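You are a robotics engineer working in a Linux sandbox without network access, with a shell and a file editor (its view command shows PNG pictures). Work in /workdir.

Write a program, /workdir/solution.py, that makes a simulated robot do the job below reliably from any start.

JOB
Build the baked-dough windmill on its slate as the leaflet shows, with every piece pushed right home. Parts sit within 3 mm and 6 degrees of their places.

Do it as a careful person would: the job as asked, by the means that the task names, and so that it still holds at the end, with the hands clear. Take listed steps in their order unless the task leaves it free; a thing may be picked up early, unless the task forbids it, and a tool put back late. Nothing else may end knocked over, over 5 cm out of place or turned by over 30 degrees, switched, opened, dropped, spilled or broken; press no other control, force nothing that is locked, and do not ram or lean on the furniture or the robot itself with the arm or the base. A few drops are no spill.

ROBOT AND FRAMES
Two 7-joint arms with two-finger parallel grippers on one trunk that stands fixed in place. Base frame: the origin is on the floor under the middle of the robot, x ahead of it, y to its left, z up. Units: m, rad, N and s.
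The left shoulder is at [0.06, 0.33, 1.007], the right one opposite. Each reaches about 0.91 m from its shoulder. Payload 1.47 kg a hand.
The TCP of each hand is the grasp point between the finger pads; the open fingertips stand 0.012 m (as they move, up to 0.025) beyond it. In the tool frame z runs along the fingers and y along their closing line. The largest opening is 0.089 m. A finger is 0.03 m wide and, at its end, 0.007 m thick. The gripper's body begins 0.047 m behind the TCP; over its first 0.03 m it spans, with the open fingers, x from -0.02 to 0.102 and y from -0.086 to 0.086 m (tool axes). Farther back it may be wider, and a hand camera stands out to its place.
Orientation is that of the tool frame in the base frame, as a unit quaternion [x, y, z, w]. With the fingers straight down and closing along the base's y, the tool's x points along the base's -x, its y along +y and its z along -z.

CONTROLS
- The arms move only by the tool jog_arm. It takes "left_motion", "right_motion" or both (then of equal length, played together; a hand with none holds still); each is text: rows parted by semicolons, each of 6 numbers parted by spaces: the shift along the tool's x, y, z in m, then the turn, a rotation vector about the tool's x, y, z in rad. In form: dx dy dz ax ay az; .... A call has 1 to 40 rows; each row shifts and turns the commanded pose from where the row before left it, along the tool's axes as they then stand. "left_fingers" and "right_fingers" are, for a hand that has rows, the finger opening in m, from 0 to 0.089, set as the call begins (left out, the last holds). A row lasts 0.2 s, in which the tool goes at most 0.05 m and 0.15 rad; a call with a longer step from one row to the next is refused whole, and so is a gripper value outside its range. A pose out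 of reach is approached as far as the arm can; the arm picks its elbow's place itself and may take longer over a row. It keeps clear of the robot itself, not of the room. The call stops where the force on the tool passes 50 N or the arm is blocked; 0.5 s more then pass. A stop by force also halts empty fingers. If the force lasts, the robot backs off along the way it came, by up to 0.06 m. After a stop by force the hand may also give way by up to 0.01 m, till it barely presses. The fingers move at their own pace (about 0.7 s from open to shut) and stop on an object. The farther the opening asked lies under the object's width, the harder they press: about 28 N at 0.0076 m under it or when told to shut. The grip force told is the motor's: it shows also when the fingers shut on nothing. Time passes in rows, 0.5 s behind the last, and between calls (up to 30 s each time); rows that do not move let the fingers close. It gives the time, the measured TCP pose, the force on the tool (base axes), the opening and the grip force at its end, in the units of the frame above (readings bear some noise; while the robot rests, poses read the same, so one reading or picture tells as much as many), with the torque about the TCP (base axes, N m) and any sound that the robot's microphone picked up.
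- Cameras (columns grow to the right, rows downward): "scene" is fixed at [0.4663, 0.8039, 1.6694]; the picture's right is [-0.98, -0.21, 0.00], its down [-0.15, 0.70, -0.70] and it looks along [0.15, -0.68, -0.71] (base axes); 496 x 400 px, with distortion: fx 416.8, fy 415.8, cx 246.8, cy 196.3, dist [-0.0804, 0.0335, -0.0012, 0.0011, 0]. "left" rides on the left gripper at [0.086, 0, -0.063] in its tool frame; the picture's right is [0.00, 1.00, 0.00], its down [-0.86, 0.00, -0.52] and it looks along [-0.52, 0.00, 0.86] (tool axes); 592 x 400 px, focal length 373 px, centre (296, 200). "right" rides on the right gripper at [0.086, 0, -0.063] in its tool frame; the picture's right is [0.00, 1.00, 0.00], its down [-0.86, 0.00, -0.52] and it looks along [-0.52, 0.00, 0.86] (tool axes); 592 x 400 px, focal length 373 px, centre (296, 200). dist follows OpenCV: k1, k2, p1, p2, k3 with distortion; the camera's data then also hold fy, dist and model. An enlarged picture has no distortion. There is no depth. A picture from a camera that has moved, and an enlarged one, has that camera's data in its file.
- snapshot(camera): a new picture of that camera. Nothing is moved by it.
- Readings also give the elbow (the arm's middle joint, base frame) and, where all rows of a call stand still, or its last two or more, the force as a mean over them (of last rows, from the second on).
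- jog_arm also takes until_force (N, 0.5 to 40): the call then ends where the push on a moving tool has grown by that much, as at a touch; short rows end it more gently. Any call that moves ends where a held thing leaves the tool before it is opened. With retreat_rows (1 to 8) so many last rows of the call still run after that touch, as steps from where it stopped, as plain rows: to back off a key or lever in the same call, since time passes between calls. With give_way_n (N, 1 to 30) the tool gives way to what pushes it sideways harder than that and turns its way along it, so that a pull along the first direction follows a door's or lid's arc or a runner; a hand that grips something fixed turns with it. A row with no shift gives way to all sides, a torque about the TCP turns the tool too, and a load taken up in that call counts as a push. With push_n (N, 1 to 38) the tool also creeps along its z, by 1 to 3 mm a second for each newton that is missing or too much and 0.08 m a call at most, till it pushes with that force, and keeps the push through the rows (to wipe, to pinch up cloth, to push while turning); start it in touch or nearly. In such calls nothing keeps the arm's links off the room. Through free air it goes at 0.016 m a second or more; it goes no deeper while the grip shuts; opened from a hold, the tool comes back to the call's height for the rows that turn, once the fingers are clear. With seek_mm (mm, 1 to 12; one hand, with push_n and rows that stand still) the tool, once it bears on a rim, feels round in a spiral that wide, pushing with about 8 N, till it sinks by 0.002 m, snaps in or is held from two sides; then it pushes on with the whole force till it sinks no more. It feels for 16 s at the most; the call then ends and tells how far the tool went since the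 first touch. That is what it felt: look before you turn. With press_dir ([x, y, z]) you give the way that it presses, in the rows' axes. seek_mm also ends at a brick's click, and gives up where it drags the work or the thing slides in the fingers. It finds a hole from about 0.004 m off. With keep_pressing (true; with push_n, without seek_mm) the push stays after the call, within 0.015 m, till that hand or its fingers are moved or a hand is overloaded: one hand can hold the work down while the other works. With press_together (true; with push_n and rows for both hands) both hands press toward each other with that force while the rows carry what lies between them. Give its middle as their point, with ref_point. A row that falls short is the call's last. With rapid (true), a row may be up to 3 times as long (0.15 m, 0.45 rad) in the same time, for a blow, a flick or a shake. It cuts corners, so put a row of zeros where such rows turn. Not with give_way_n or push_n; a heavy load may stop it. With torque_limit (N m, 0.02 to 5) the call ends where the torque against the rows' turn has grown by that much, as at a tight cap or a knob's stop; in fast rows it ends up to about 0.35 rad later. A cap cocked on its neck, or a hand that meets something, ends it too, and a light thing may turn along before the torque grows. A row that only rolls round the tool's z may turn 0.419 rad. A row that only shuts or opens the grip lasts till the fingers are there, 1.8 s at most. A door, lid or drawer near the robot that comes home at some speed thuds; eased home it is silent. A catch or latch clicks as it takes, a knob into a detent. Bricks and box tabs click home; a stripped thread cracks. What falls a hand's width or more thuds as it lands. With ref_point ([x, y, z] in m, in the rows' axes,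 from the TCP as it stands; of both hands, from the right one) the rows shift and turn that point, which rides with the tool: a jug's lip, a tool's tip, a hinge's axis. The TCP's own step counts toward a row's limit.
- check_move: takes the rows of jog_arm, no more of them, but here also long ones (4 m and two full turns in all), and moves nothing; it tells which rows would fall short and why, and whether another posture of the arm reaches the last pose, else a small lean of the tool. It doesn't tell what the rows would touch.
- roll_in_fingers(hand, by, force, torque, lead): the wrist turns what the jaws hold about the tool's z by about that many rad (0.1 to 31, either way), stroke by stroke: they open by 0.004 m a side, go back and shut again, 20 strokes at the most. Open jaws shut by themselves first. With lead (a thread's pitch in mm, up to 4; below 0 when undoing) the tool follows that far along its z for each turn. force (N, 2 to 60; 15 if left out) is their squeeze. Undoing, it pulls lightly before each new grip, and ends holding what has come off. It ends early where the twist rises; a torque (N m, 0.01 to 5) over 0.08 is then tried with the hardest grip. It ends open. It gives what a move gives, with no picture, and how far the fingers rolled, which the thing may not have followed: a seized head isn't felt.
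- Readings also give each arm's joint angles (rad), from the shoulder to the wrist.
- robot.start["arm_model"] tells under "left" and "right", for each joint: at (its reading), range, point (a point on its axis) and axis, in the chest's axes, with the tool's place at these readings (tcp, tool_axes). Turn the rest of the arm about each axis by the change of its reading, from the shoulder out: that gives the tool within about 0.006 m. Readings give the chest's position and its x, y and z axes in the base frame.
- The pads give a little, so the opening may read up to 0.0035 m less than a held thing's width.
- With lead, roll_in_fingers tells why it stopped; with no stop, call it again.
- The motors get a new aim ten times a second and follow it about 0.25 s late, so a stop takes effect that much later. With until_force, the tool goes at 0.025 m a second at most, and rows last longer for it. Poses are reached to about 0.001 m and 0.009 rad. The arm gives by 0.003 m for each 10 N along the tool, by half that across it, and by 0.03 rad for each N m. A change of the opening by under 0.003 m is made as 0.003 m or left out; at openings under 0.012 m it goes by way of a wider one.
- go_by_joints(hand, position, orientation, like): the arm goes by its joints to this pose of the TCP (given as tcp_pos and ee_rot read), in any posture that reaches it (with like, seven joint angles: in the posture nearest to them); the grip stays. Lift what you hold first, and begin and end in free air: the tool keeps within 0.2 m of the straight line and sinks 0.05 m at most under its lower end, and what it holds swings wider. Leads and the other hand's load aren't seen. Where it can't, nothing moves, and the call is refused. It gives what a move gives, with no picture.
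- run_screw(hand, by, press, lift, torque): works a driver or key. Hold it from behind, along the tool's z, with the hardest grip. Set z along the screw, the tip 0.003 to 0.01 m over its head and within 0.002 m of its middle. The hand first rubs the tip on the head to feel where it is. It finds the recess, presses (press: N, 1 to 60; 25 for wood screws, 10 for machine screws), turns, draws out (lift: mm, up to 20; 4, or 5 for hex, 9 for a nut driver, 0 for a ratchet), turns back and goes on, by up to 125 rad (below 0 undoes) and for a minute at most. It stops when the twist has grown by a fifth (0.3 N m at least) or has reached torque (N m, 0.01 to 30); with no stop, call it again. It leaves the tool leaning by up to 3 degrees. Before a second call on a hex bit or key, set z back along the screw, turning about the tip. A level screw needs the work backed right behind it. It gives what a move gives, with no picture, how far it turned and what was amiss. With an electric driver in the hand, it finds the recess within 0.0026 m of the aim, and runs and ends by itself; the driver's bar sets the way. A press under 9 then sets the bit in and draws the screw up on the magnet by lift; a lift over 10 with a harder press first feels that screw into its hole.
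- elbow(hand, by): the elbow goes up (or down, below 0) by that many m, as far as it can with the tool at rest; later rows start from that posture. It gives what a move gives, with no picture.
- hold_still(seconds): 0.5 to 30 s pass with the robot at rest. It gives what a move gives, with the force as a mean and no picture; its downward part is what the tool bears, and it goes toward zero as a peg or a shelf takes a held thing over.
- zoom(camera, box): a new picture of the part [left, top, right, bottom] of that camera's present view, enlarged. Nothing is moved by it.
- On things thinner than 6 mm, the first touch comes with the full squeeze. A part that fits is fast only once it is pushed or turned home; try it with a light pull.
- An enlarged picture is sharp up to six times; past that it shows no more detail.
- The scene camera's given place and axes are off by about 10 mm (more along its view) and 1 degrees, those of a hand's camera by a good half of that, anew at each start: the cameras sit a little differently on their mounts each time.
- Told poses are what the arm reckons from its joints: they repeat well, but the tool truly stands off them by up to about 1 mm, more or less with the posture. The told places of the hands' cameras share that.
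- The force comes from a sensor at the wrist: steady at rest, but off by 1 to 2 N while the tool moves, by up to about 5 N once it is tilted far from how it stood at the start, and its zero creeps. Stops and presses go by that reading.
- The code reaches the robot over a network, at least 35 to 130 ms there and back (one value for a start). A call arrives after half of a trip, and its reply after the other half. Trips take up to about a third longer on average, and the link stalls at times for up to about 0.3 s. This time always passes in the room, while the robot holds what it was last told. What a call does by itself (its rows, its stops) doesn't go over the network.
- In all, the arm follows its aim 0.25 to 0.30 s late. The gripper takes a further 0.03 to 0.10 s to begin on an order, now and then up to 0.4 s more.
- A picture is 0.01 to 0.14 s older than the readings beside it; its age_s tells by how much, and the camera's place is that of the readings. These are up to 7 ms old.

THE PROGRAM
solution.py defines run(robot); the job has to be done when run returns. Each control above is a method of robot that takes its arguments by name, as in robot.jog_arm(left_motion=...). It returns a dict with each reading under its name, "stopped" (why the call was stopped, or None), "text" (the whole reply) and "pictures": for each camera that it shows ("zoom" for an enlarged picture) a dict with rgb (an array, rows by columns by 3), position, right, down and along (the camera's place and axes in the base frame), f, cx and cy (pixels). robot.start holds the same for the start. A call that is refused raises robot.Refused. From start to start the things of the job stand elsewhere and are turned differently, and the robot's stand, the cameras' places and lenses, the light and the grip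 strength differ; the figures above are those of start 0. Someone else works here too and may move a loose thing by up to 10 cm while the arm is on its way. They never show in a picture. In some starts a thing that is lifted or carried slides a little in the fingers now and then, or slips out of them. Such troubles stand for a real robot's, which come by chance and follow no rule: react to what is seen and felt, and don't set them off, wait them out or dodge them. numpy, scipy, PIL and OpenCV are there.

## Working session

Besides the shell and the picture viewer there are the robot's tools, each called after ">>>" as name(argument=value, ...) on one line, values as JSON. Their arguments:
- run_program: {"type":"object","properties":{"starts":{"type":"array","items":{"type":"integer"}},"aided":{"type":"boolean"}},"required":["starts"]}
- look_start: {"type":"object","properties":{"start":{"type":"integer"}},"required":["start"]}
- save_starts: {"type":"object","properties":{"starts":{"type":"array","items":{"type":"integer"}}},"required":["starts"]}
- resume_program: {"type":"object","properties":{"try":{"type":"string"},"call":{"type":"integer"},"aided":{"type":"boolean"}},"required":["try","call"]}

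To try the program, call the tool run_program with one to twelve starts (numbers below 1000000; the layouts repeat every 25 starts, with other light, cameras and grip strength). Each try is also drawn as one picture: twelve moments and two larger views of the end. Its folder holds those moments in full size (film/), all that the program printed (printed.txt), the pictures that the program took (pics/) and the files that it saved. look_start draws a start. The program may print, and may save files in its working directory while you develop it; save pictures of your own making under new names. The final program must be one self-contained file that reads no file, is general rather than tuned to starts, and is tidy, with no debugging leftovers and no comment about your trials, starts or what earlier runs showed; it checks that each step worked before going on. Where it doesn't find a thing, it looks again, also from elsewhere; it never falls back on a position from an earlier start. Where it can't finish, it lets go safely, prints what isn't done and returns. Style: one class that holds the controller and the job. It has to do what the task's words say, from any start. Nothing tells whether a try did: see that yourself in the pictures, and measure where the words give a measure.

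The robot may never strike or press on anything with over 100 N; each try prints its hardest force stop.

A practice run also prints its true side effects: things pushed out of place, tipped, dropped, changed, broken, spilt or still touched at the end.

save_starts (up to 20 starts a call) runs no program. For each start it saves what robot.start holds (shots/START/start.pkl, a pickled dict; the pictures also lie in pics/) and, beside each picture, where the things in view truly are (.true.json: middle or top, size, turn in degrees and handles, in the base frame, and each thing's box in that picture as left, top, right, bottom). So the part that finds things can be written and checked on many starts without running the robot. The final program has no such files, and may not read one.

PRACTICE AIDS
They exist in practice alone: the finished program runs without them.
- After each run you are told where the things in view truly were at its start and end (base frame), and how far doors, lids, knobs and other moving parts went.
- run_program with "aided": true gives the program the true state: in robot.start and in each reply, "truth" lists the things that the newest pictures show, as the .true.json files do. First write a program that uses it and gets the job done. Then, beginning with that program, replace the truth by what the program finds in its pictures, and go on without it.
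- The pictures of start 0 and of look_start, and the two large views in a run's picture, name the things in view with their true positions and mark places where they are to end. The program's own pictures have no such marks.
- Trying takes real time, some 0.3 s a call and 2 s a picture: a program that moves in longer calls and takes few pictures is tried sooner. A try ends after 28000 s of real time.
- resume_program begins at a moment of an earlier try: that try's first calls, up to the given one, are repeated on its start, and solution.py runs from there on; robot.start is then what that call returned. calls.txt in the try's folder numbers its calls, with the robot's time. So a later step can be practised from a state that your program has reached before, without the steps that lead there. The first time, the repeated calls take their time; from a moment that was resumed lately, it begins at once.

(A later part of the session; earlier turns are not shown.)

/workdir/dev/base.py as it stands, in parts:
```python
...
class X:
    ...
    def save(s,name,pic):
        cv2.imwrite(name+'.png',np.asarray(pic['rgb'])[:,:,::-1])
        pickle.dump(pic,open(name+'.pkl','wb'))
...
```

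```bash
cd /workdir && sed -n '100,260p' runs/033_start258/calls.txt | tr '\n' ';' | cut -c1-5000; echo; ls runs/033_start258/pics | tail -40 | tr '\n' ' '; cat src/b_arm.py; sed -n 1,154p src/c_parts.py
```

```text
100 277.5 s jog_arm;101 280.2 s jog_arm;102 280.3 s snapshot;103 281.8 s jog_arm;104 285.3 s jog_arm;105 286.6 s jog_arm;106 288.4 s jog_arm;107 290.5 s jog_arm;108 296.9 s jog_arm;109 303.9 s jog_arm;110 304.0 s zoom;111 304.2 s zoom;112 306.9 s jog_arm;113 313.9 s jog_arm;114 315.4 s jog_arm;115 317.6 s jog_arm;116 317.8 s zoom;117 317.9 s zoom;118 318.1 s zoom;119 318.2 s zoom;120 325.6 s jog_arm;121 331.6 s jog_arm;122 331.7 s snapshot;123 333.2 s jog_arm;124 336.6 s jog_arm;125 337.9 s jog_arm;126 339.6 s jog_arm;127 341.7 s jog_arm;128 347.8 s jog_arm;129 354.1 s jog_arm;130 354.2 s zoom;131 354.4 s zoom;132 356.5 s jog_arm;133 363.8 s jog_arm;134 365.3 s jog_arm;135 367.5 s jog_arm;136 367.7 s zoom;137 367.8 s zoom;138 368.0 s zoom;139 368.1 s zoom;140 376.0 s jog_arm;141 381.9 s jog_arm;142 389.5 s jog_arm;143 389.6 s snapshot;144 391.2 s jog_arm;145 394.6 s jog_arm;146 395.9 s jog_arm;147 397.8 s jog_arm;148 399.9 s jog_arm;149 405.0 s jog_arm;150 414.7 s jog_arm;151 416.2 s jog_arm;152 416.4 s zoom;153 416.5 s zoom;154 418.4 s jog_arm;155 421.5 s jog_arm;156 423.4 s jog_arm;157 425.6 s jog_arm;158 425.8 s zoom;159 425.9 s zoom;160 426.1 s zoom;161 426.2 s zoom;162 434.2 s jog_arm;163 443.1 s jog_arm;164 444.6 s jog_arm;165 448.7 s jog_arm;166 448.8 s snapshot;167 450.3 s jog_arm;168 453.8 s jog_arm;169 455.5 s jog_arm;170 457.2 s jog_arm;171 459.2 s jog_arm;172 468.1 s jog_arm;173 469.4 s jog_arm;174 475.6 s jog_arm;175 475.8 s zoom;176 475.9 s zoom;177 478.2 s jog_arm;178 478.3 s zoom;179 478.5 s zoom;180 479.9 s jog_arm;181 482.9 s jog_arm;182 484.8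 s jog_arm;183 487.1 s jog_arm;184 487.2 s zoom;185 487.4 s zoom;186 487.5 s zoom;187 487.7 s zoom;188 493.9 s jog_arm;189 495.8 s go_by_joints;190 503.2 s jog_arm;191 503.3 s snapshot;192 504.8 s jog_arm;193 508.3 s jog_arm;194 509.6 s jog_arm;195 511.1 s jog_arm;196 513.2 s jog_arm;197 518.1 s jog_arm;198 519.4 s jog_arm;199 521.5 s jog_arm;200 523.0 s jog_arm;201 525.0 s jog_arm;202 526.9 s jog_arm;203 527.0 s snapshot;204 528.5 s jog_arm;205 532.0 s jog_arm;206 533.3 s jog_arm;207 534.8 s jog_arm;208 536.8 s jog_arm;209 540.4 s jog_arm;210 545.3 s jog_arm;211 545.5 s zoom;212 545.6 s zoom;213 547.8 s jog_arm;214 555.1 s jog_arm;215 556.5 s jog_arm;216 558.6 s jog_arm;217 558.8 s zoom;218 558.9 s zoom;219 559.0 s zoom;220 559.2 s zoom;221 564.6 s jog_arm;222 570.7 s jog_arm;223 570.8 s zoom;224 576.1 s jog_arm;225 576.3 s zoom;226 582.0 s jog_arm;227 582.1 s zoom;228 590.2 s jog_arm;229 590.3 s snapshot;230 591.8 s jog_arm;231 595.3 s jog_arm;232 596.6 s jog_arm;233 598.8 s jog_arm;234 600.9 s jog_arm;235 605.2 s jog_arm;236 614.3 s jog_arm;237 617.0 s jog_arm;238 617.1 s zoom;239 617.3 s zoom;240 619.4 s jog_arm;241 619.5 s zoom;242 619.7 s zoom;243 621.0 s jog_arm;244 624.1 s jog_arm;245 626.0 s jog_arm;246 628.1 s jog_arm;247 628.2 s zoom;248 628.4 s zoom;249 628.5 s zoom;250 628.6 s zoom;251 638.5 s jog_arm;252 641.1 s jog_arm;253 645.9 s jog_arm;254 646.0 s snapshot;255 647.5 s jog_arm;256 651.0 s jog_arm;257 652.2 s jog_arm;258 653.9 s jog_arm;259 656.0 s jog_arm;260 659.5 s jog_arm;

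266_zoom.json 266_zoom.png 269_left.json 269_left.png 278_zoom.json 278_zoom.png 279_zoom.json 279_zoom.png 281_zoom.json 281_zoom.png 282_zoom.json 282_zoom.png 288_zoom.json 288_zoom.png 289_zoom.json 289_zoom.png 290_zoom.json 290_zoom.png 291_zoom.json 291_zoom.png 295_left.json 295_left.png 305_zoom.json 305_zoom.png 306_zoom.json 306_zoom.png 308_zoom.json 308_zoom.png 309_zoom.json 309_zoom.png 314_zoom.json 314_zoom.png 315_zoom.json 315_zoom.png 316_zoom.json 316_zoom.png 317_zoom.json 317_zoom.png 321_left.json 321_left.png 

# ---------------------------------------------------------------- arm

def arm_model(start, hand):
    told = start['arm_model'][hand]
    chest = framed(start['chest position'], *start['chest axes'])
    arm = SimpleNamespace(at=np.array(told['at']), limits=np.array(told['range']), points=apply(chest, told['point']),
                          axes=unit(np.array(told['axis']) @ chest[:3, :3].T), tool=chest @ framed(told['tcp'], *told['tool_axes']))
    tool, points, axes = (part[0] for part in forward(arm, np.zeros((1, 7))))
    arm.at, arm.tool, arm.points, arm.axes = np.zeros(7), tool, points, axes
    arm.shoulder, arm.sense, arm.rightmost = points[1], np.sign(axes.sum(axis=1)), -0.62
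    return arm


def forward(arm, angles):
    """Tool poses, joint places and joint axes for rows of joint angles."""
    frames = np.tile(np.eye(4), (len(angles), 1, 1))
    points, axes = [], []
    for point, axis, change in zip(arm.points, arm.axes, (angles - arm.at).T):
        points.append(frames[:, :3, :3] @ point + frames[:, :3, 3])
        axes.append(frames[:, :3, :3] @ axis)
        step = np.tile(np.eye(4), (len(angles), 1, 1))
        step[:, :3, :3] = Rotation.from_rotvec(change[:, None] * axis).as_matrix()
        step[:, :3, 3] = point - step[:, :3, :3] @ point
        frames = frames @ step
    return frames @ arm.tool, np.stack(points, axis=1), np.stack(axes, axis=1)


def posture(arm, tools):
    """Elbow-up joint angles for tool poses, and the room (m) that each leaves to full stretch."""
    upper, fore = arm.points[3] - arm.shoulder, arm.points[5] - arm.points[3]
    hand = arm.tool[:3, 3] - arm.points[5]
    long_upper, long_fore = np.linalg.norm(upper), np.linalg.norm(fore)
    along = tools[:, :3, 2]
    foot = tools[:, :3, 3] - hand[2] * along - arm.shoulder
    inward = -foot
    for _ in range(12):
        wrist = foot - hand[0] * unit(inward - along * (inward * along).sum(axis=1, keepdims=True))
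        far = np.linalg.norm(wrist, axis=1)
        swing = np.arctan2(wrist[:, 1], wrist[:, 0])
        span = np.clip(far, 0.1, long_upper + long_fore - 1e-6)
        bend = np.arccos((span ** 2 - long_upper ** 2 - long_fore ** 2) / (2 * long_upper * long_fore))
        lean = np.arccos(wrist[:, 2] / far) - np.arctan2(long_fore * np.sin(bend), long_upper + long_fore * np.cos(bend))
        pitch = lean + bend - np.arctan2(fore[0], fore[2])
        forearm = Rotation.from_euler('ZY', np.column_stack([swing, pitch])).as_matrix()
        inward = -forearm[:, :, 2]
    rest = forearm.swapaxes(1, 2) @ tools[:, :3, :3] @ arm.tool[:3, :3].T
    roll = np.arctan2(rest[:, 1, 2], rest[:, 0, 2])
    flex = np.arccos(np.clip(rest[:, 2, 2], -1, 1))
    twist = np.arctan2(rest[:, 2, 1], -rest[:, 2, 0])
    lean = lean - np.arctan2(upper[0], upper[2])
    angles = np.column_stack([swing, lean, 0 * lean, pitch - lean, roll, flex, twist]) * arm.sense
    return angles, long_upper + long_fore - far


def miss(tools, goals):
    return np.concatenate([goals[:, :3, 3] - tools[:, :3, 3], turn_of(goals[:, :3, :3] @ tools[:, :3, :3].swapaxes(1, 2))], axis=1)


def follow(arm, angles, goals):
    """One least-motion step of the joints toward the goals, as the arm itself makes it."""
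    tools, points, axes = forward(arm, angles)
    rates = np.concatenate([np.cross(axes, tools[:, None, :3, 3] - points), axes], axis=2)
    pull = np.linalg.solve(rates.swapaxes(1, 2) @ rates + 1e-5 * np.eye(6), miss(tools, goals)[..., None])
    return angles + (rates @ pull)[..., 0]


def at_ease(arm, angles, goals, spare=0.0):
    """Whether postures meet their goals well within the limits and clear of both arms' feet, and no farther to the right than allowed."""
    tools, points, _ = forward(arm, angles)
    error = miss(tools, goals)
    wrist, across = points[:, 5] - arm.shoulder, points[:, 5:] - arm.shoulder * [1, -1, 1]
    return ((np.linalg.norm(error[:, :3], axis=1) < 0.004) & (np.linalg.norm(error[:, 3:], axis=1) < 0.02)
            & np.all((angles > arm.limits[:, 0] + 0.12) & (angles < arm.limits[:, 1] - 0.12), axis=1)
            & (angles[:, 3] < 2.75) & (angles[:, 5] > 0.15) & (angles[:, 5] < 2.7) & (points[..., 1].min(axis=1) > arm.rightmost)
            & (np.linalg.norm(wrist[:, :2], axis=1) > np.where(wrist[:, 2] < 0.1, 0.2, 0.14)) & (length(across[..., :2]).min(axis=1) > 0.235 + spare))


# ---------------------------------------------------------------- the kit
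# Every piece is drawn as it is mounted: z points away from its seat, y to the back of the mill.

TABLE = 0.74
HOLE = 10.5
LAST_RESORT = 8
TOWER = np.array([0, 25, 0]) * MM


def tab(colour):
    return solid(np.vstack([box(30, 8, (0, -6.5)), box(27, 6, (-9, -9))]), colour)


def slot(x, y, z=0, across=False):
    wide, deep = (4.6, 15.6) if across else (15.6, 4.6)
    return block((x - wide, x + wide), (y - deep, y + deep), (z - HOLE, z))


def bore(x, y, radius, z=0, depth=HOLE):
    return turned([(radius, z - depth), (radius, z)], centre=(x, y))


def rounded(wide, deep, radius):
    arc = ring(radius, 0, 24)[:, :2]
    return arc + np.sign(arc) * (np.array([wide, deep]) / 2 - radius)


def wall(wide, patches):
    return shape([block(wide - 0.8, 7.6, (0, 51.8), 'brown'), tab('brown')] + [slab(p, 1, (-4.1, 4.1), 'dark') for p in patches])


def window(x):
    return [(x - 7, 20), (x + 7, 20), (x - 7, 36), (x + 7, 36)]


def fence():
    pickets = [slab([(x - 3.4, 0), (x + 3.4, 0), (x - 3.4, 29), (x + 3.4, 29), (x, 33.6)], 1, (-3.6, 3.6), 'gold')
               for x in np.arange(-25, 26, 12.5)]
    return shape([block(61, 8, (0, 6), 'gold'), block(61, 5.5, (18.2, 25), 'gold'), tab('gold')] + pickets)


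def peg(wide, foot, colour):
    return turned([(wide / 2, foot), (wide / 2, foot + 8.5), (wide / 2 - 1.5, foot + 11)], colour, 4)


def storey(foot, socket, wide, colour):
    return shape([turned([(foot / 2 - 0.2, 0.2), (foot / 2 - 4.1, 29.8)], colour, 8), peg(wide, 29.8, colour)],
                 [block(socket + 1.2, socket + 1.2, (0.2, 12))])


def roof():
    dome = turned([(28, 0), (28, 29.8), (20, 41), (10, 48)], 'dark', 8)
    fan = slab(ring(18, 0, 16, (62, 30))[:, :2], 0, (-6, 6), 'brown', ragged=True)
    return shape([dome, block(14, (28, 59.6), (9.2, 23), 'dark'), fan],
                 [block(23.2, 23.2, (0, 12)), block(11.2, (-28, 16), (15.5, 26.7)), bore(0, 0, 4.5, 48, 15)],
                 [np.insert(ring(half, 0, 4, (0, 21.1))[:, :2], 1, -28.8, axis=1) for half in (6.5, 8.1)])


def sail(colour):
    solids, holes = [turned([(15.8, 0.1), (15.8, 9.9)], colour, 32), block(196, 7.5, (1.8, 8.2), colour)], [block(11.2, 11.2, (0.1, 9.9))]
    for s in (-1, 1):
        solids.append(block((31 * s, 97 * s), (0, 28.8 * s), (2.8, 7.2), colour))
        holes += [block((s * x, s * (x + 8.8)), (s * y, s * (y + 8.8)), (2.8, 7.2)) for x in 34.8 + 12.45 * np.arange(5) for y in (4.3, 16.7)]
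    return shape(solids, holes)


def piece(form, folds, grips, flips=False, sunk=None, wheel=False, leans=(), squeeze=4):
    """A kind of piece: its shape, the turns that leave it alike, where it may be held, how deep its foot goes into a hole.

    A wheel is small and held by its round rim, so only its square hole shows how it is turned.
    Leans are poses from which a piece that lay face down falls face up.
    The squeeze is how far (mm) under its width the fingers are sent; it narrows a hole too.
    """
    alike = spin(Z, np.arange(folds) * 360 / folds)
    if flips:
        alike = np.vstack([alike, alike @ pose(form.middle) @ spin(X, 180) @ pose(-form.middle)])
    every = stances(form, alike)
    steady = stances(form, alike, 0.17) + [stance for stance in every if folds == 24 and abs(stance[2, 2]) < 0.5]
    return SimpleNamespace(form=form, alike=alike, grips=grips, sunk=sunk, wheel=wheel, stances=every, steady=steady, leans=leans,
                           squeeze=squeeze, holds=None)


def grip(axis, xs, ys, zs, cost=0.0, turns=(0,)):
    """Two opposite faces of a box that the pads may press, closing along an axis. A last resort never serves for mounting."""
    return [SimpleNamespace(axis=axis, corners=box(xs, ys, zs) * MM, cost=cost, turn=spin(Z, t)) for t in turns]


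def kit():
    door = [(-12, 2), (12, 2)] + [(12 * np.cos(a), 28 + 12 * np.sin(a)) for a in np.linspace(0, np.pi, 9)]
    base = shape([slab(rounded(236, 176, 16), 2, (-12, 0), 'brown'), block(250, 190, (-22, -12), 'slate')],
                 [slot(0, y) for y in (61, -11, -25)] + [slot(x, 25, across=True) for x in (-36, 36)]
                 + [slot(x, -70) for x in (-72, 72)] + [bore(-90, 30, 9.6), bore(90, 58, 15.6), bore(90, -2, 15.6)], spacing=3)
    step = shape([block(35.5, (-11.6, 7.6), (0, 6.6), 'gold'), block(35.5, (-3.6, 7.6), (6.6, 13.4), 'gold'), tab('gold')],
                 lines=[box(35.8, (-3.6, 7.8), (6.8, 7))[[0, 2, 6, 4]]], spacing=1.5)
    sack = shape([turned([(13, 0), (15, 3), (15, 23), (13, 26.5), (5, 33.5)], 'flour'), turned([(7.2, 33.5), (7.2, 37)], 'dark', 16),
                  turned([(5, 36), (10.5, 42.8)], 'flour', 16, ragged=True)], spacing=1.5)
    sheaf = shape([turned([(9, 0), (9, 30)], 'brown'), turned([(10.5, 30), (10.5, 33)], 'dark'), turned([(9, 33), (15, 55)], 'brown'),
                   turned([(16, 55), (19.5, 62), (20, 70), (12, 73)], 'gold', 16, ragged=True)], spacing=1.5)
    finial = shape([turned([(4, 0), (4, 14)], 'gold', 16), turned([(4, 14), (8.5, 18), (8.5, 26.5), (2, 36)], 'gold')], spacing=1)
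    deck = shape([turned([(28, -9), (31, -5), (31, 0)], 'gold', 4), turned([(59.8, 0), (59.8, 7)], 'gold', 8), peg(36, 7, 'gold')],
                 lines=[ring(r, 7.4, 8) for r in (54.5, 57.5)], spacing=2.5)
    axle = shape([turned([(3.5, -42), (4.9, -39.5), (4.9, 51.5), (3.5, 54)], 'brown', 4), block(17.6, 17.6, (0.2, 11.8), 'brown')], spacing=1.5)
    cap = shape([turned([(13, 0.2), (13, 9.8)], 'brown', 32)], [block(11.2, 11.2, (0.2, 9.8))], spacing=1)
    endwise = grip(2, 26, 6, (-9, 52), LAST_RESORT)
    wide_wall = grip(1, 78, 8, (0, 52)) + grip(0, 80, 6, (0, 52), 1.0) + endwise
    hub = (grip(1, 1, 32, (0, 10)) + grip(1, 1, 32, (0, 10), 0.3, (-60, -45, -30, -15, 15, 30, 45, 60))
           + grip(1, (66, 96), (-3.8, 28.8), (2, 8), LAST_RESORT))
    leans = at_mm(-98, 0, 0) @ spin(Y, [-45, -55]) @ at_mm(98, 0, 0)

    def storey_grips(foot, wide):
        sides = (1, 0.36 * foot, foot - 1, (1, 12))
        return grip(1, wide - 2, wide, (30, 38.5)) + grip(*sides, 1.5) + grip(*sides, LAST_RESORT, [45])

    return {
        'base': piece(base, 1, []),
        'rack': piece(shape([block(208, 199, (-14, 0), 'wood')], spacing=4), 2, []),
        'two-window wall': piece(wall(80, [window(-18), window(18)]), 2, wide_wall, sunk=0),
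        'door wall': piece(wall(80, [door]), 2, wide_wall, sunk=0),
        'one-window wall': piece(wall(63, [window(0)]), 2, grip(1, 60, 8, (0, 52)) + grip(0, 62.8, 6, (0, 52), 1.0) + endwise, sunk=0),
        'flour sack': piece(sack, 24, grip(1, 1, 30, (3, 23)) + grip(2, 10, 10, (0, 43), LAST_RESORT)),
        'doorstep': piece(step, 1, grip(0, 36, (-8, 7), (0, 12)) + grip(1, 34, (-12, 8), (0, 6), 0.3)
                          + grip(2, 27, (-2, 3), (-9, 14), 0.6), sunk=0),
        'wheat sheaf': piece(sheaf, 24, grip(1, 1, 39.5, (58, 71)) + grip(1, 1, 18, (2, 29), 0.5), sunk=HOLE),
        'picket fence': piece(fence(), 2, grip(1, 56, 7.5, (0, 29)) + grip(0, 62, 6, (0, 24), 1.0)
                              + grip(2, 26, 6, (-9, 33.6), LAST_RESORT), sunk=0),
        'gallery deck': piece(deck, 4, grip(1, 34, 36, (7, 15.5)) + grip(1, 56, 62, (-5, 0), 1.5)),
        'large storey': piece(storey(72, 36, 30, 'brown'), 4, storey_grips(72, 30)),
        'medium storey': piece(storey(64, 30, 25, 'brown'), 4, storey_grips(64, 25)),
        'small storey': piece(storey(56, 25, 22, 'brown'), 4, storey_grips(56, 22)),
        'roof': piece(roof(), 1, grip(0, 56, 23, (0, 30)) + grip(2, 18, 18, (0, 48), 2) + grip(0, 12, (50, 74), (24, 42), LAST_RESORT)),
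        'finial': piece(finial, 24, grip(1, 1, 17, (18, 27)), sunk=HOLE),
        'axle': piece(axle, 4, grip(1, 16, 18, (0, 12)) + grip(1, 9, 10, (26, 50), LAST_RESORT), flips=True),
        'dark sail': piece(sail('dark'), 2, hub, leans=leans, squeeze=3),
        'light sail': piece(sail('gold'), 2, hub, leans=leans, squeeze=3),
        'hub cap': piece(cap, 4, grip(1, 1, 26, (0, 10), 0, range(0, 90, 15)) + grip(2, 18, 18, (0, 10), LAST_RESORT),
                         flips=True, wheel=True, squeeze=2),
    }


def leaflet():
    """The pieces in their order: each with what carries it, its seat on that, and how far (mm) it goes in or down along a wall."""
    across = spin(Z, 90)
    return [('two-window wall', 'base', at_mm(0, 61.5, 0), 9), ('door wall', 'base', at_mm(0, -11.5, 0), 9),
            ('one-window wall', 'base', at_mm(-36.3, 25, 0) @ across, 52), ('one-window wall', 'base', at_mm(36.3, 25, 0) @ across, 52),
            ('flour sack', 'base', at_mm(90, 58, -HOLE), HOLE), ('flour sack', 'base', at_mm(90, -2, -HOLE), HOLE),
            ('doorstep', 'base', at_mm(0, -25, 0), 52), ('wheat sheaf', 'base', at_mm(-90, 30, -HOLE), HOLE),
            ('picket fence', 'base', at_mm(-72, -70, 0), 9), ('picket fence', 'base', at_mm(72, -70, 0), 9),
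            ('gallery deck', 'base', at_mm(0, 25, 52), 9), ('large storey', 'gallery deck', at_mm(0, 0, 7), 11),
            ('medium storey', 'large storey', at_mm(0, 0, 30), 11), ('small storey', 'medium storey', at_mm(0, 0, 30), 11),
            ('roof', 'small storey', at_mm(0, 0, 30), 11), ('finial', 'roof', at_mm(0, 0, 34.6), 14),
            ('axle', 'roof', at_mm(0, -28, 21.1) @ spin(X, 90), 42), ('dark sail', 'axle', at_mm(0, 0, 12), 42),
            ('light sail', 'axle', at_mm(0, 0, 22) @ across, 32), ('hub cap', 'axle', at_mm(0, 0, 32), 22)]
```

```bash
cd /workdir && python - <<'E'
from PIL import Image
import glob
for s in (264,253):
    fs=sorted(glob.glob(f'runs/033_start{s}/film/*.png'))
    ims=[Image.open(f).convert('RGB') for f in fs]
    print(ims[0].size)
    w,h=ims[0].size
    sel=ims[4:12]
    sheet=Image.new('RGB',(4*w,2*h))
    for i,im in enumerate(sel): sheet.paste(im,((i%4)*w,(i//4)*h))
    sheet.save(f'/tmp/f{s}.png')
E
ls runs/033_start264/pics | grep png | tr '\n' ' ' | cut -c1-6000
```

```text
(640, 400)
(640, 400)
000_left.png 000_right.png 000_scene.png 006_left.png 008_left.png 011_left.png 013_left.png 016_left.png 018_left.png 021_left.png 023_left.png 026_left.png 030_right.png 032_right.png 035_right.png 037_right.png 040_right.png 042_right.png 045_right.png 047_right.png 054_zoom.png 057_zoom.png 061_left.png 073_zoom.png 074_zoom.png 080_zoom.png 081_zoom.png 082_zoom.png 083_zoom.png 088_left.png 098_zoom.png 099_zoom.png 104_zoom.png 105_zoom.png 106_zoom.png 107_zoom.png 111_left.png 122_zoom.png 123_zoom.png 125_zoom.png 126_zoom.png 131_zoom.png 132_zoom.png 133_zoom.png 134_zoom.png 139_left.png 148_zoom.png 149_zoom.png 151_zoom.png 152_zoom.png 158_zoom.png 159_zoom.png 160_zoom.png 161_zoom.png 165_left.png 174_zoom.png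 175_zoom.png 177_zoom.png 178_zoom.png 184_zoom.png 185_zoom.png 186_zoom.png 187_zoom.png 192_right.png 202_zoom.png 203_zoom.png 208_zoom.png 209_zoom.png 210_zoom.png 211_zoom.png 218_right.png 227_zoom.png 228_zoom.png 233_zoom.png 234_zoom.png 235_zoom.png 237_zoom.png 240_right.png 250_zoom.png 251_zoom.png 257_zoom.png 258_zoom.png 259_zoom.png 260_zoom.png 264_left.png 274_zoom.png 275_zoom.png 277_zoom.png 278_zoom.png 283_zoom.png 284_zoom.png 285_zoom.png 286_zoom.png 291_zoom.png 293_zoom.png 295_zoom.png 297_left.png 306_zoom.png 307_zoom.png 312_zoom.png 313_zoom.png 314_zoom.png 315_zoom.png 320_left.png 331_zoom.png 332_zoom.png 334_zoom.png 335_zoom.png 340_zoom.png 341_zoom.png 342_zoom.png 343_zoom.png 349_right.png 357_zoom.png 358_zoom.png 363_zoom.png 364_zoom.png 365_zoom.png 366_zoom.png 370_right.png 378_zoom.png 379_zoom.png 381_zoom.png 382_zoom.png 387_zoom.png 388_zoom.png 389_zoom.png 390_zoom.png 394_right.png 402_zoom.png 403_zoom.png 405_zoom.png 406_zoom.png 411_zoom.png 412_zoom.png 413_zoom.png 414_zoom.png 418_right.png 427_zoom.png 428_zoom.png 434_zoom.png 435_zoom.png 436_zoom.png 437_zoom.png 441_right.png 450_zoom.png 451_zoom.png 453_zoom.png 454_zoom.png 460_zoom.png 461_zoom.png 462_zoom.png 463_zoom.png 467_zoom.png 469_zoom.png 472_left.png 482_zoom.png 484_zoom.png 487_left.png 495_zoom.png 496_zoom.png 502_zoom.png 503_zoom.png 504_zoom.png 505_zoom.png 508_zoom.png 510_zoom.png 515_right.png 525_zoom.png 526_zoom.png 528_zoom.png 529_zoom.png 534_zoom.png 535_zoom.png 538_zoom.png 539_zoom.png 542_zoom.png 543_zoom.png 546_zoom.png 547_zoom.png 550_zoom.png 551_zoom.png 554_zoom.png 555_zoom.png 558_zoom.png 559_zoom.png 562_zoom.png 563_zoom.png 566_zoom.png 567_zoom.png 572_zoom.png 573_zoom.png 574_zoom.png 575_zoom.png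 580_zoom.png 582_zoom.png 585_left.png 595_zoom.png 596_zoom.png 598_zoom.png 599_zoom.png 604_zoom.png 605_zoom.png 608_zoom.png 609_zoom.png 612_zoom.png 613_zoom.png 616_zoom.png 617_zoom.png 620_zoom.png 621_zoom.png 624_zoom.png 625_zoom.png 628_zoom.png 629_zoom.png 632_zoom.png 633_zoom.png 636_zoom.png 637_zoom.png 641_zoom.png 642_zoom.png 643_zoom.png 644_zoom.png 650_zoom.png 652_zoom.png 656_left.png 665_zoom.png 667_zoom.png 673_right.png 682_zoom.png 683_zoom.png 688_zoom.png 689_zoom.png 692_zoom.png 693_zoom.png 696_zoom.png 697_zoom.png 700_zoom.png 701_zoom.png 704_zoom.png 705_zoom.png 708_zoom.png 709_zoom.png 713_zoom.png 714_zoom.png 718_zoom.png 719_zoom.png 720_zoom.png 721_zoom.png 725_zoom.png 727_zoom.png 732_right.png 740_zoom.png 741_zoom.png 742_zoom.png 745_zoom.png 746_zoom.png 747_zoom.png 752_zoom.png 753_zoom.png 754_zoom.png 757_zoom.png 758_zoom.png 759_zoom.png 762_zoom.png 763_zoom.png 764_zoom.png 767_zoom.png 768_zoom.png 769_zoom.png 772_zoom.png 773_zoom.png 774_zoom.png 778_zoom.png 779_zoom.png 780_zoom.png 781_zoom.png 786_zoom.png 788_zoom.png 
```

View /tmp/f264.png

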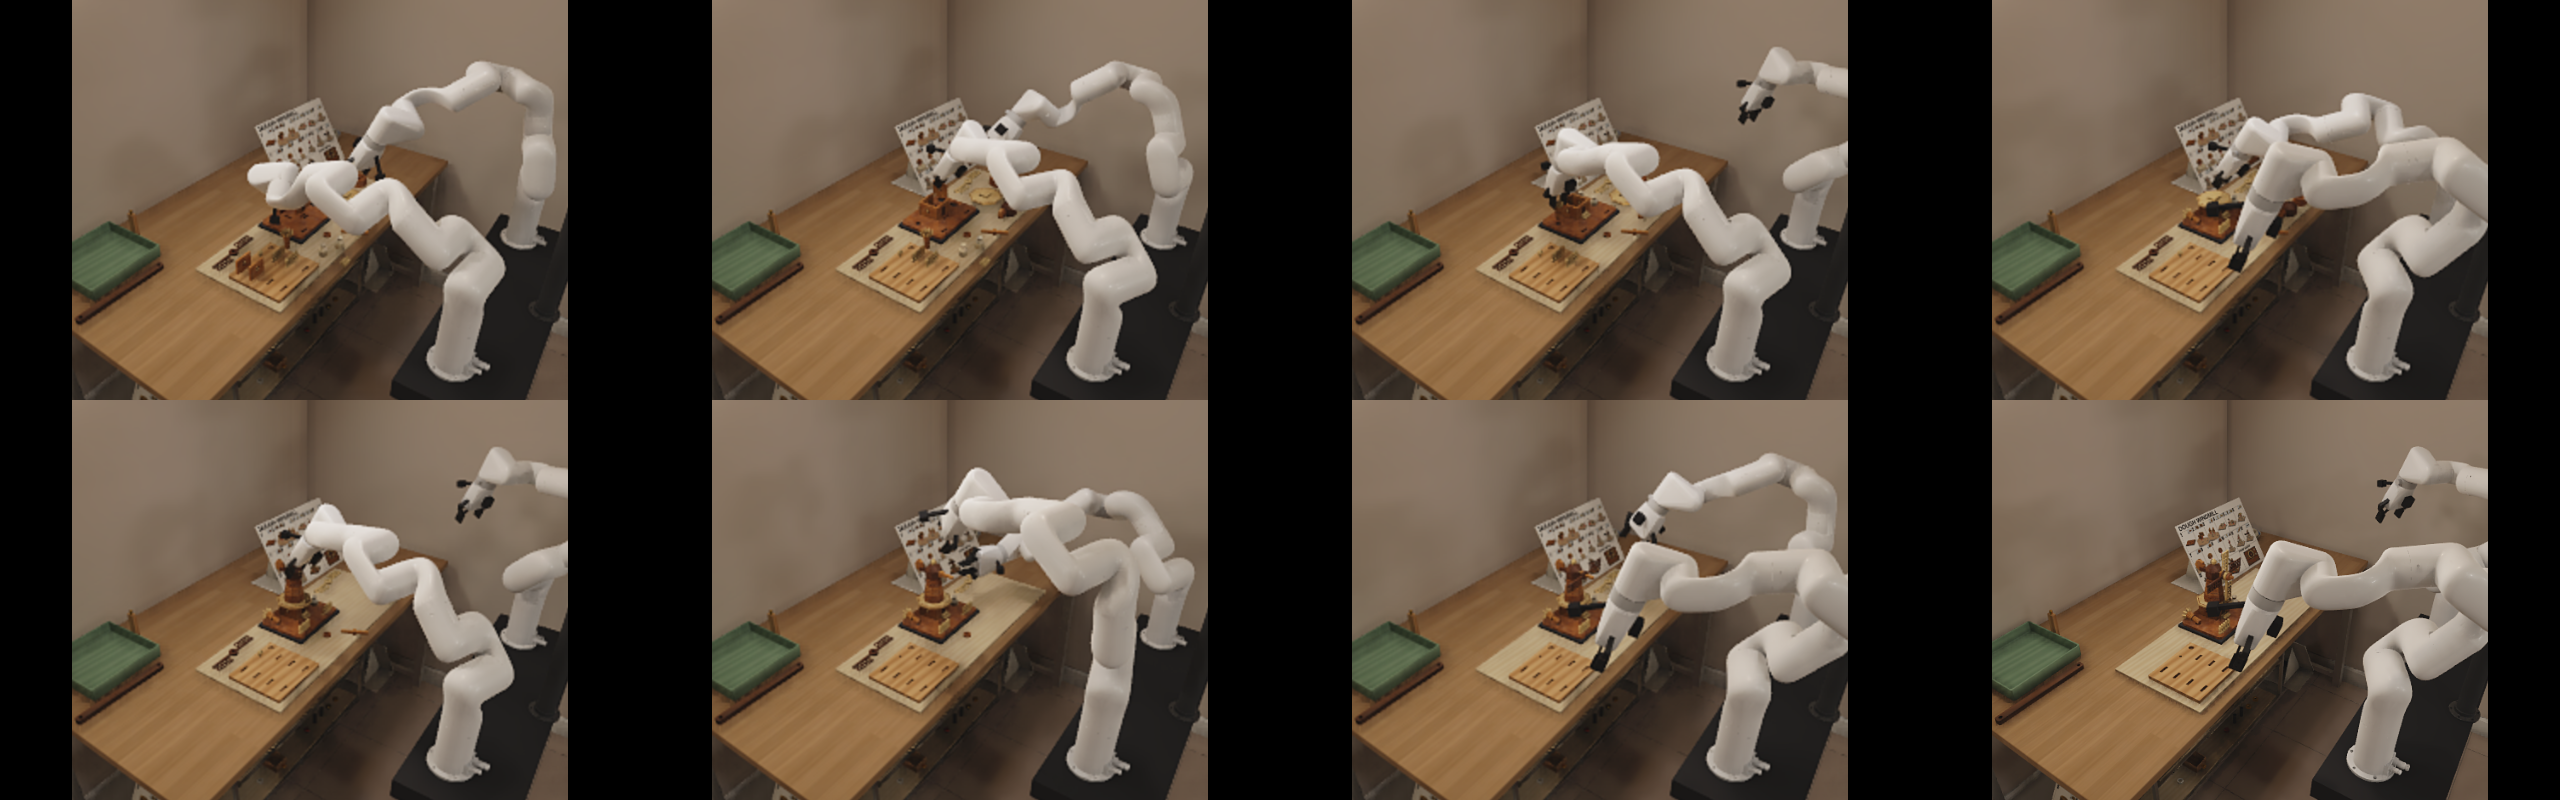

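```bash
cd /workdir && cat > /tmp/sheet.py <<'E'
import sys,glob,os
from PIL import Image, ImageDraw
d=sys.argv[1]; out=sys.argv[2]; nums=sys.argv[3:]
fs=[]
for n in nums:
    if '-' in n:
        a,b=map(int,n.split('-'))
        fs+=[f for f in sorted(glob.glob(d+'/pics/*.png')) if a<=int(os.path.basename(f).split('_')[0])<=b]
    else:
        fs+=sorted(glob.glob(d+'/pics/%03d_*.png'%int(n)))
W,H=444,300
cols=4
sheet=Image.new('RGB',(cols*W,H*((len(fs)+cols-1)//cols)))
for i,f in enumerate(fs):
    im=Image.open(f).convert('RGB').resize((W,H))
    ImageDraw.Draw(im).text((4,4),os.path.basename(f),fill=(255,0,0))
    sheet.paste(im,((i%cols)*W,(i//cols)*H))
sheet.save(out)
E
python /tmp/sheet.py runs/033_start264 /tmp/s264.png 274-297 ; sed -n '260,300p' runs/033_start258/calls.txt | tr '\n' ';'; sed -n '300,420p' runs/033_start258/calls.txt | tr '\n' ';'
```

```text
260 659.5 s jog_arm;261 669.7 s jog_arm;262 671.4 s jog_arm;263 671.5 s zoom;264 671.7 s zoom;265 673.8 s jog_arm;266 674.0 s zoom;267 674.1 s zoom;268 675.5 s jog_arm;269 678.4 s jog_arm;270 679.9 s jog_arm;271 682.1 s jog_arm;272 682.3 s zoom;273 682.4 s zoom;274 682.6 s zoom;275 682.7 s zoom;276 686.8 s jog_arm;277 689.8 s go_by_joints;278 692.9 s jog_arm;279 693.1 s snapshot;280 694.6 s jog_arm;281 698.0 s jog_arm;282 699.3 s jog_arm;283 701.0 s jog_arm;284 703.1 s jog_arm;285 707.9 s jog_arm;286 725.6 s jog_arm;287 728.5 s jog_arm;288 737.2 s jog_arm;289 740.7 s jog_arm;290 742.1 s jog_arm;291 760.3 s jog_arm;292 763.2 s jog_arm;293 772.0 s jog_arm;294 775.5 s jog_arm;295 776.9 s jog_arm;296 795.1 s jog_arm;297 798.0 s jog_arm;298 806.8 s jog_arm;299 810.3 s jog_arm;300 811.8 s jog_arm;300 811.8 s jog_arm;301 829.8 s jog_arm;302 832.7 s jog_arm;303 841.4 s jog_arm;304 844.9 s jog_arm;305 846.4 s jog_arm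;306 864.3 s jog_arm;307 867.1 s jog_arm;308 875.9 s jog_arm;309 879.4 s jog_arm;310 880.9 s jog_arm;311 898.5 s jog_arm;312 901.4 s jog_arm;313 910.2 s jog_arm;314 913.6 s jog_arm;315 915.1 s jog_arm;316 933.2 s jog_arm;317 936.1 s jog_arm;318 944.9 s jog_arm;319 948.3 s jog_arm;320 949.8 s jog_arm;321 967.6 s jog_arm;322 970.5 s jog_arm;323 979.3 s jog_arm;324 982.8 s jog_arm;325 984.2 s jog_arm;326 1002.2 s jog_arm;327 1005.1 s jog_arm;328 1013.9 s jog_arm;329 1017.4 s jog_arm;330 1018.8 s jog_arm;331 1037.1 s jog_arm;332 1040.0 s jog_arm;333 1048.8 s jog_arm;334 1052.3 s jog_arm;335 1059.3 s jog_arm;336 1064.3 s jog_arm;337 1071.8 s jog_arm;338 1073.4 s jog_arm;339 1075.5 s jog_arm;340 1081.0 s jog_arm;
```

```bash
cd /workdir && python /tmp/sheet.py runs/033_start264 /tmp/s264.png 580 582 585 650 652 656 665 667 673 725 727 732 778 780 786 788; awk '$1>=640' runs/033_start264/calls.txt | grep -v zoom | tr '\n' ';'
```

```text
640 1446.4 s hold_still;643 1449.0 s jog_arm;644 1450.6 s hold_still;647 1452.5 s jog_arm;648 1454.1 s hold_still;651 1456.0 s jog_arm;652 1457.5 s hold_still;655 1459.5 s jog_arm;656 1461.0 s hold_still;659 1463.2 s jog_arm;660 1464.5 s jog_arm;661 1466.5 s jog_arm;666 1475.5 s jog_arm;667 1476.8 s go_by_joints;668 1483.4 s jog_arm;670 1490.1 s jog_arm;672 1500.3 s jog_arm;673 1501.8 s go_by_joints;674 1508.0 s jog_arm;675 1515.3 s jog_arm;676 1515.3 s snapshot;677 1516.7 s jog_arm;678 1520.1 s jog_arm;679 1521.2 s jog_arm;680 1522.4 s jog_arm;681 1524.3 s jog_arm;682 1531.9 s jog_arm;683 1536.7 s jog_arm;687 1539.5 s jog_arm;691 1541.1 s jog_arm;692 1542.7 s hold_still;693 1544.6 s jog_arm;694 1546.2 s hold_still;698 1548.2 s jog_arm;699 1549.8 s hold_still;703 1551.8 s jog_arm;704 1553.4 s hold_still;708 1556.6 s jog_arm;709 1558.1 s hold_still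;713 1561.5 s jog_arm;714 1563.0 s hold_still;718 1565.3 s jog_arm;719 1566.7 s jog_arm;720 1568.8 s jog_arm;725 1580.2 s jog_arm;726 1581.2 s jog_arm;727 1582.8 s go_by_joints;728 1589.2 s jog_arm;730 1596.0 s jog_arm;732 1603.7 s jog_arm;733 1605.0 s go_by_joints;734 1611.3 s jog_arm;
```

View /tmp/s264.png

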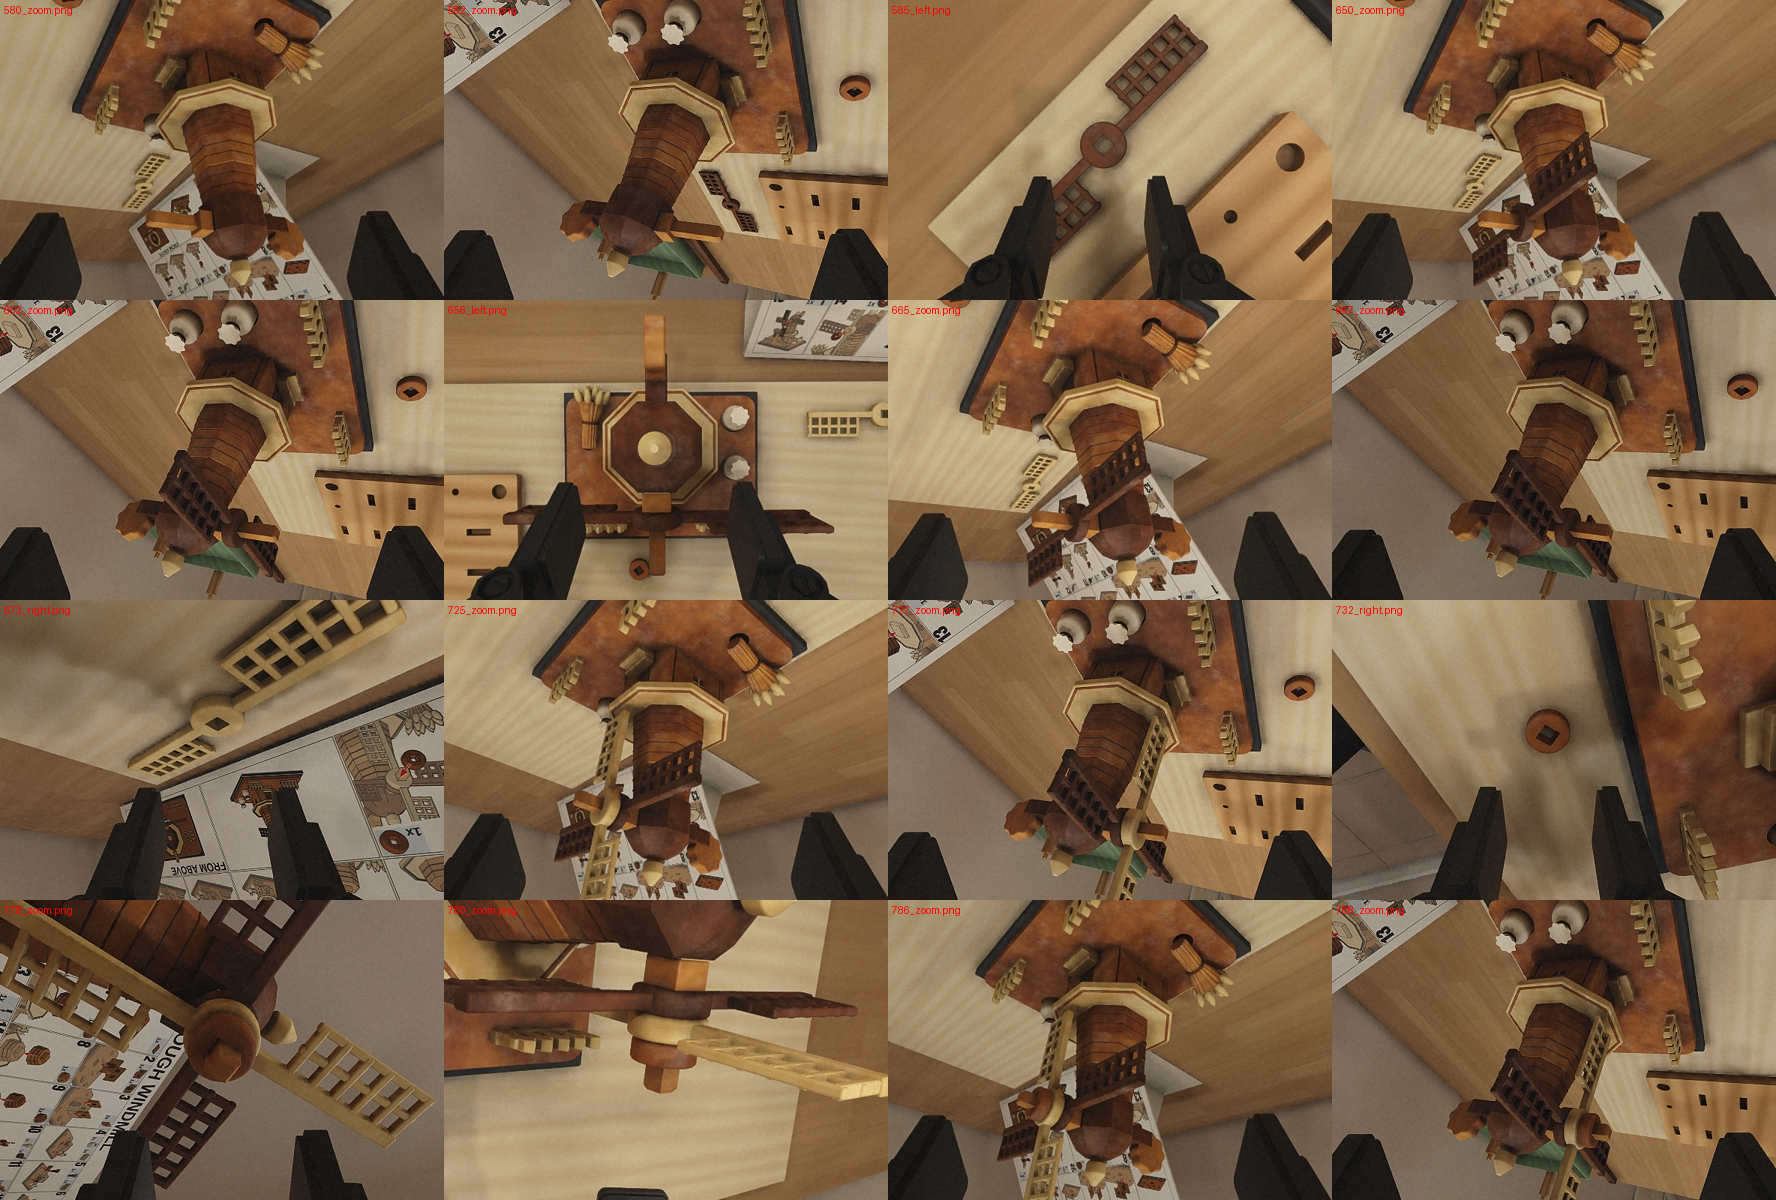

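```bash
cd /workdir && python /tmp/sheet.py runs/033_start264 /tmp/s264.png 264-297 306 314 315 341 343 366
```

```text
(no output)
```

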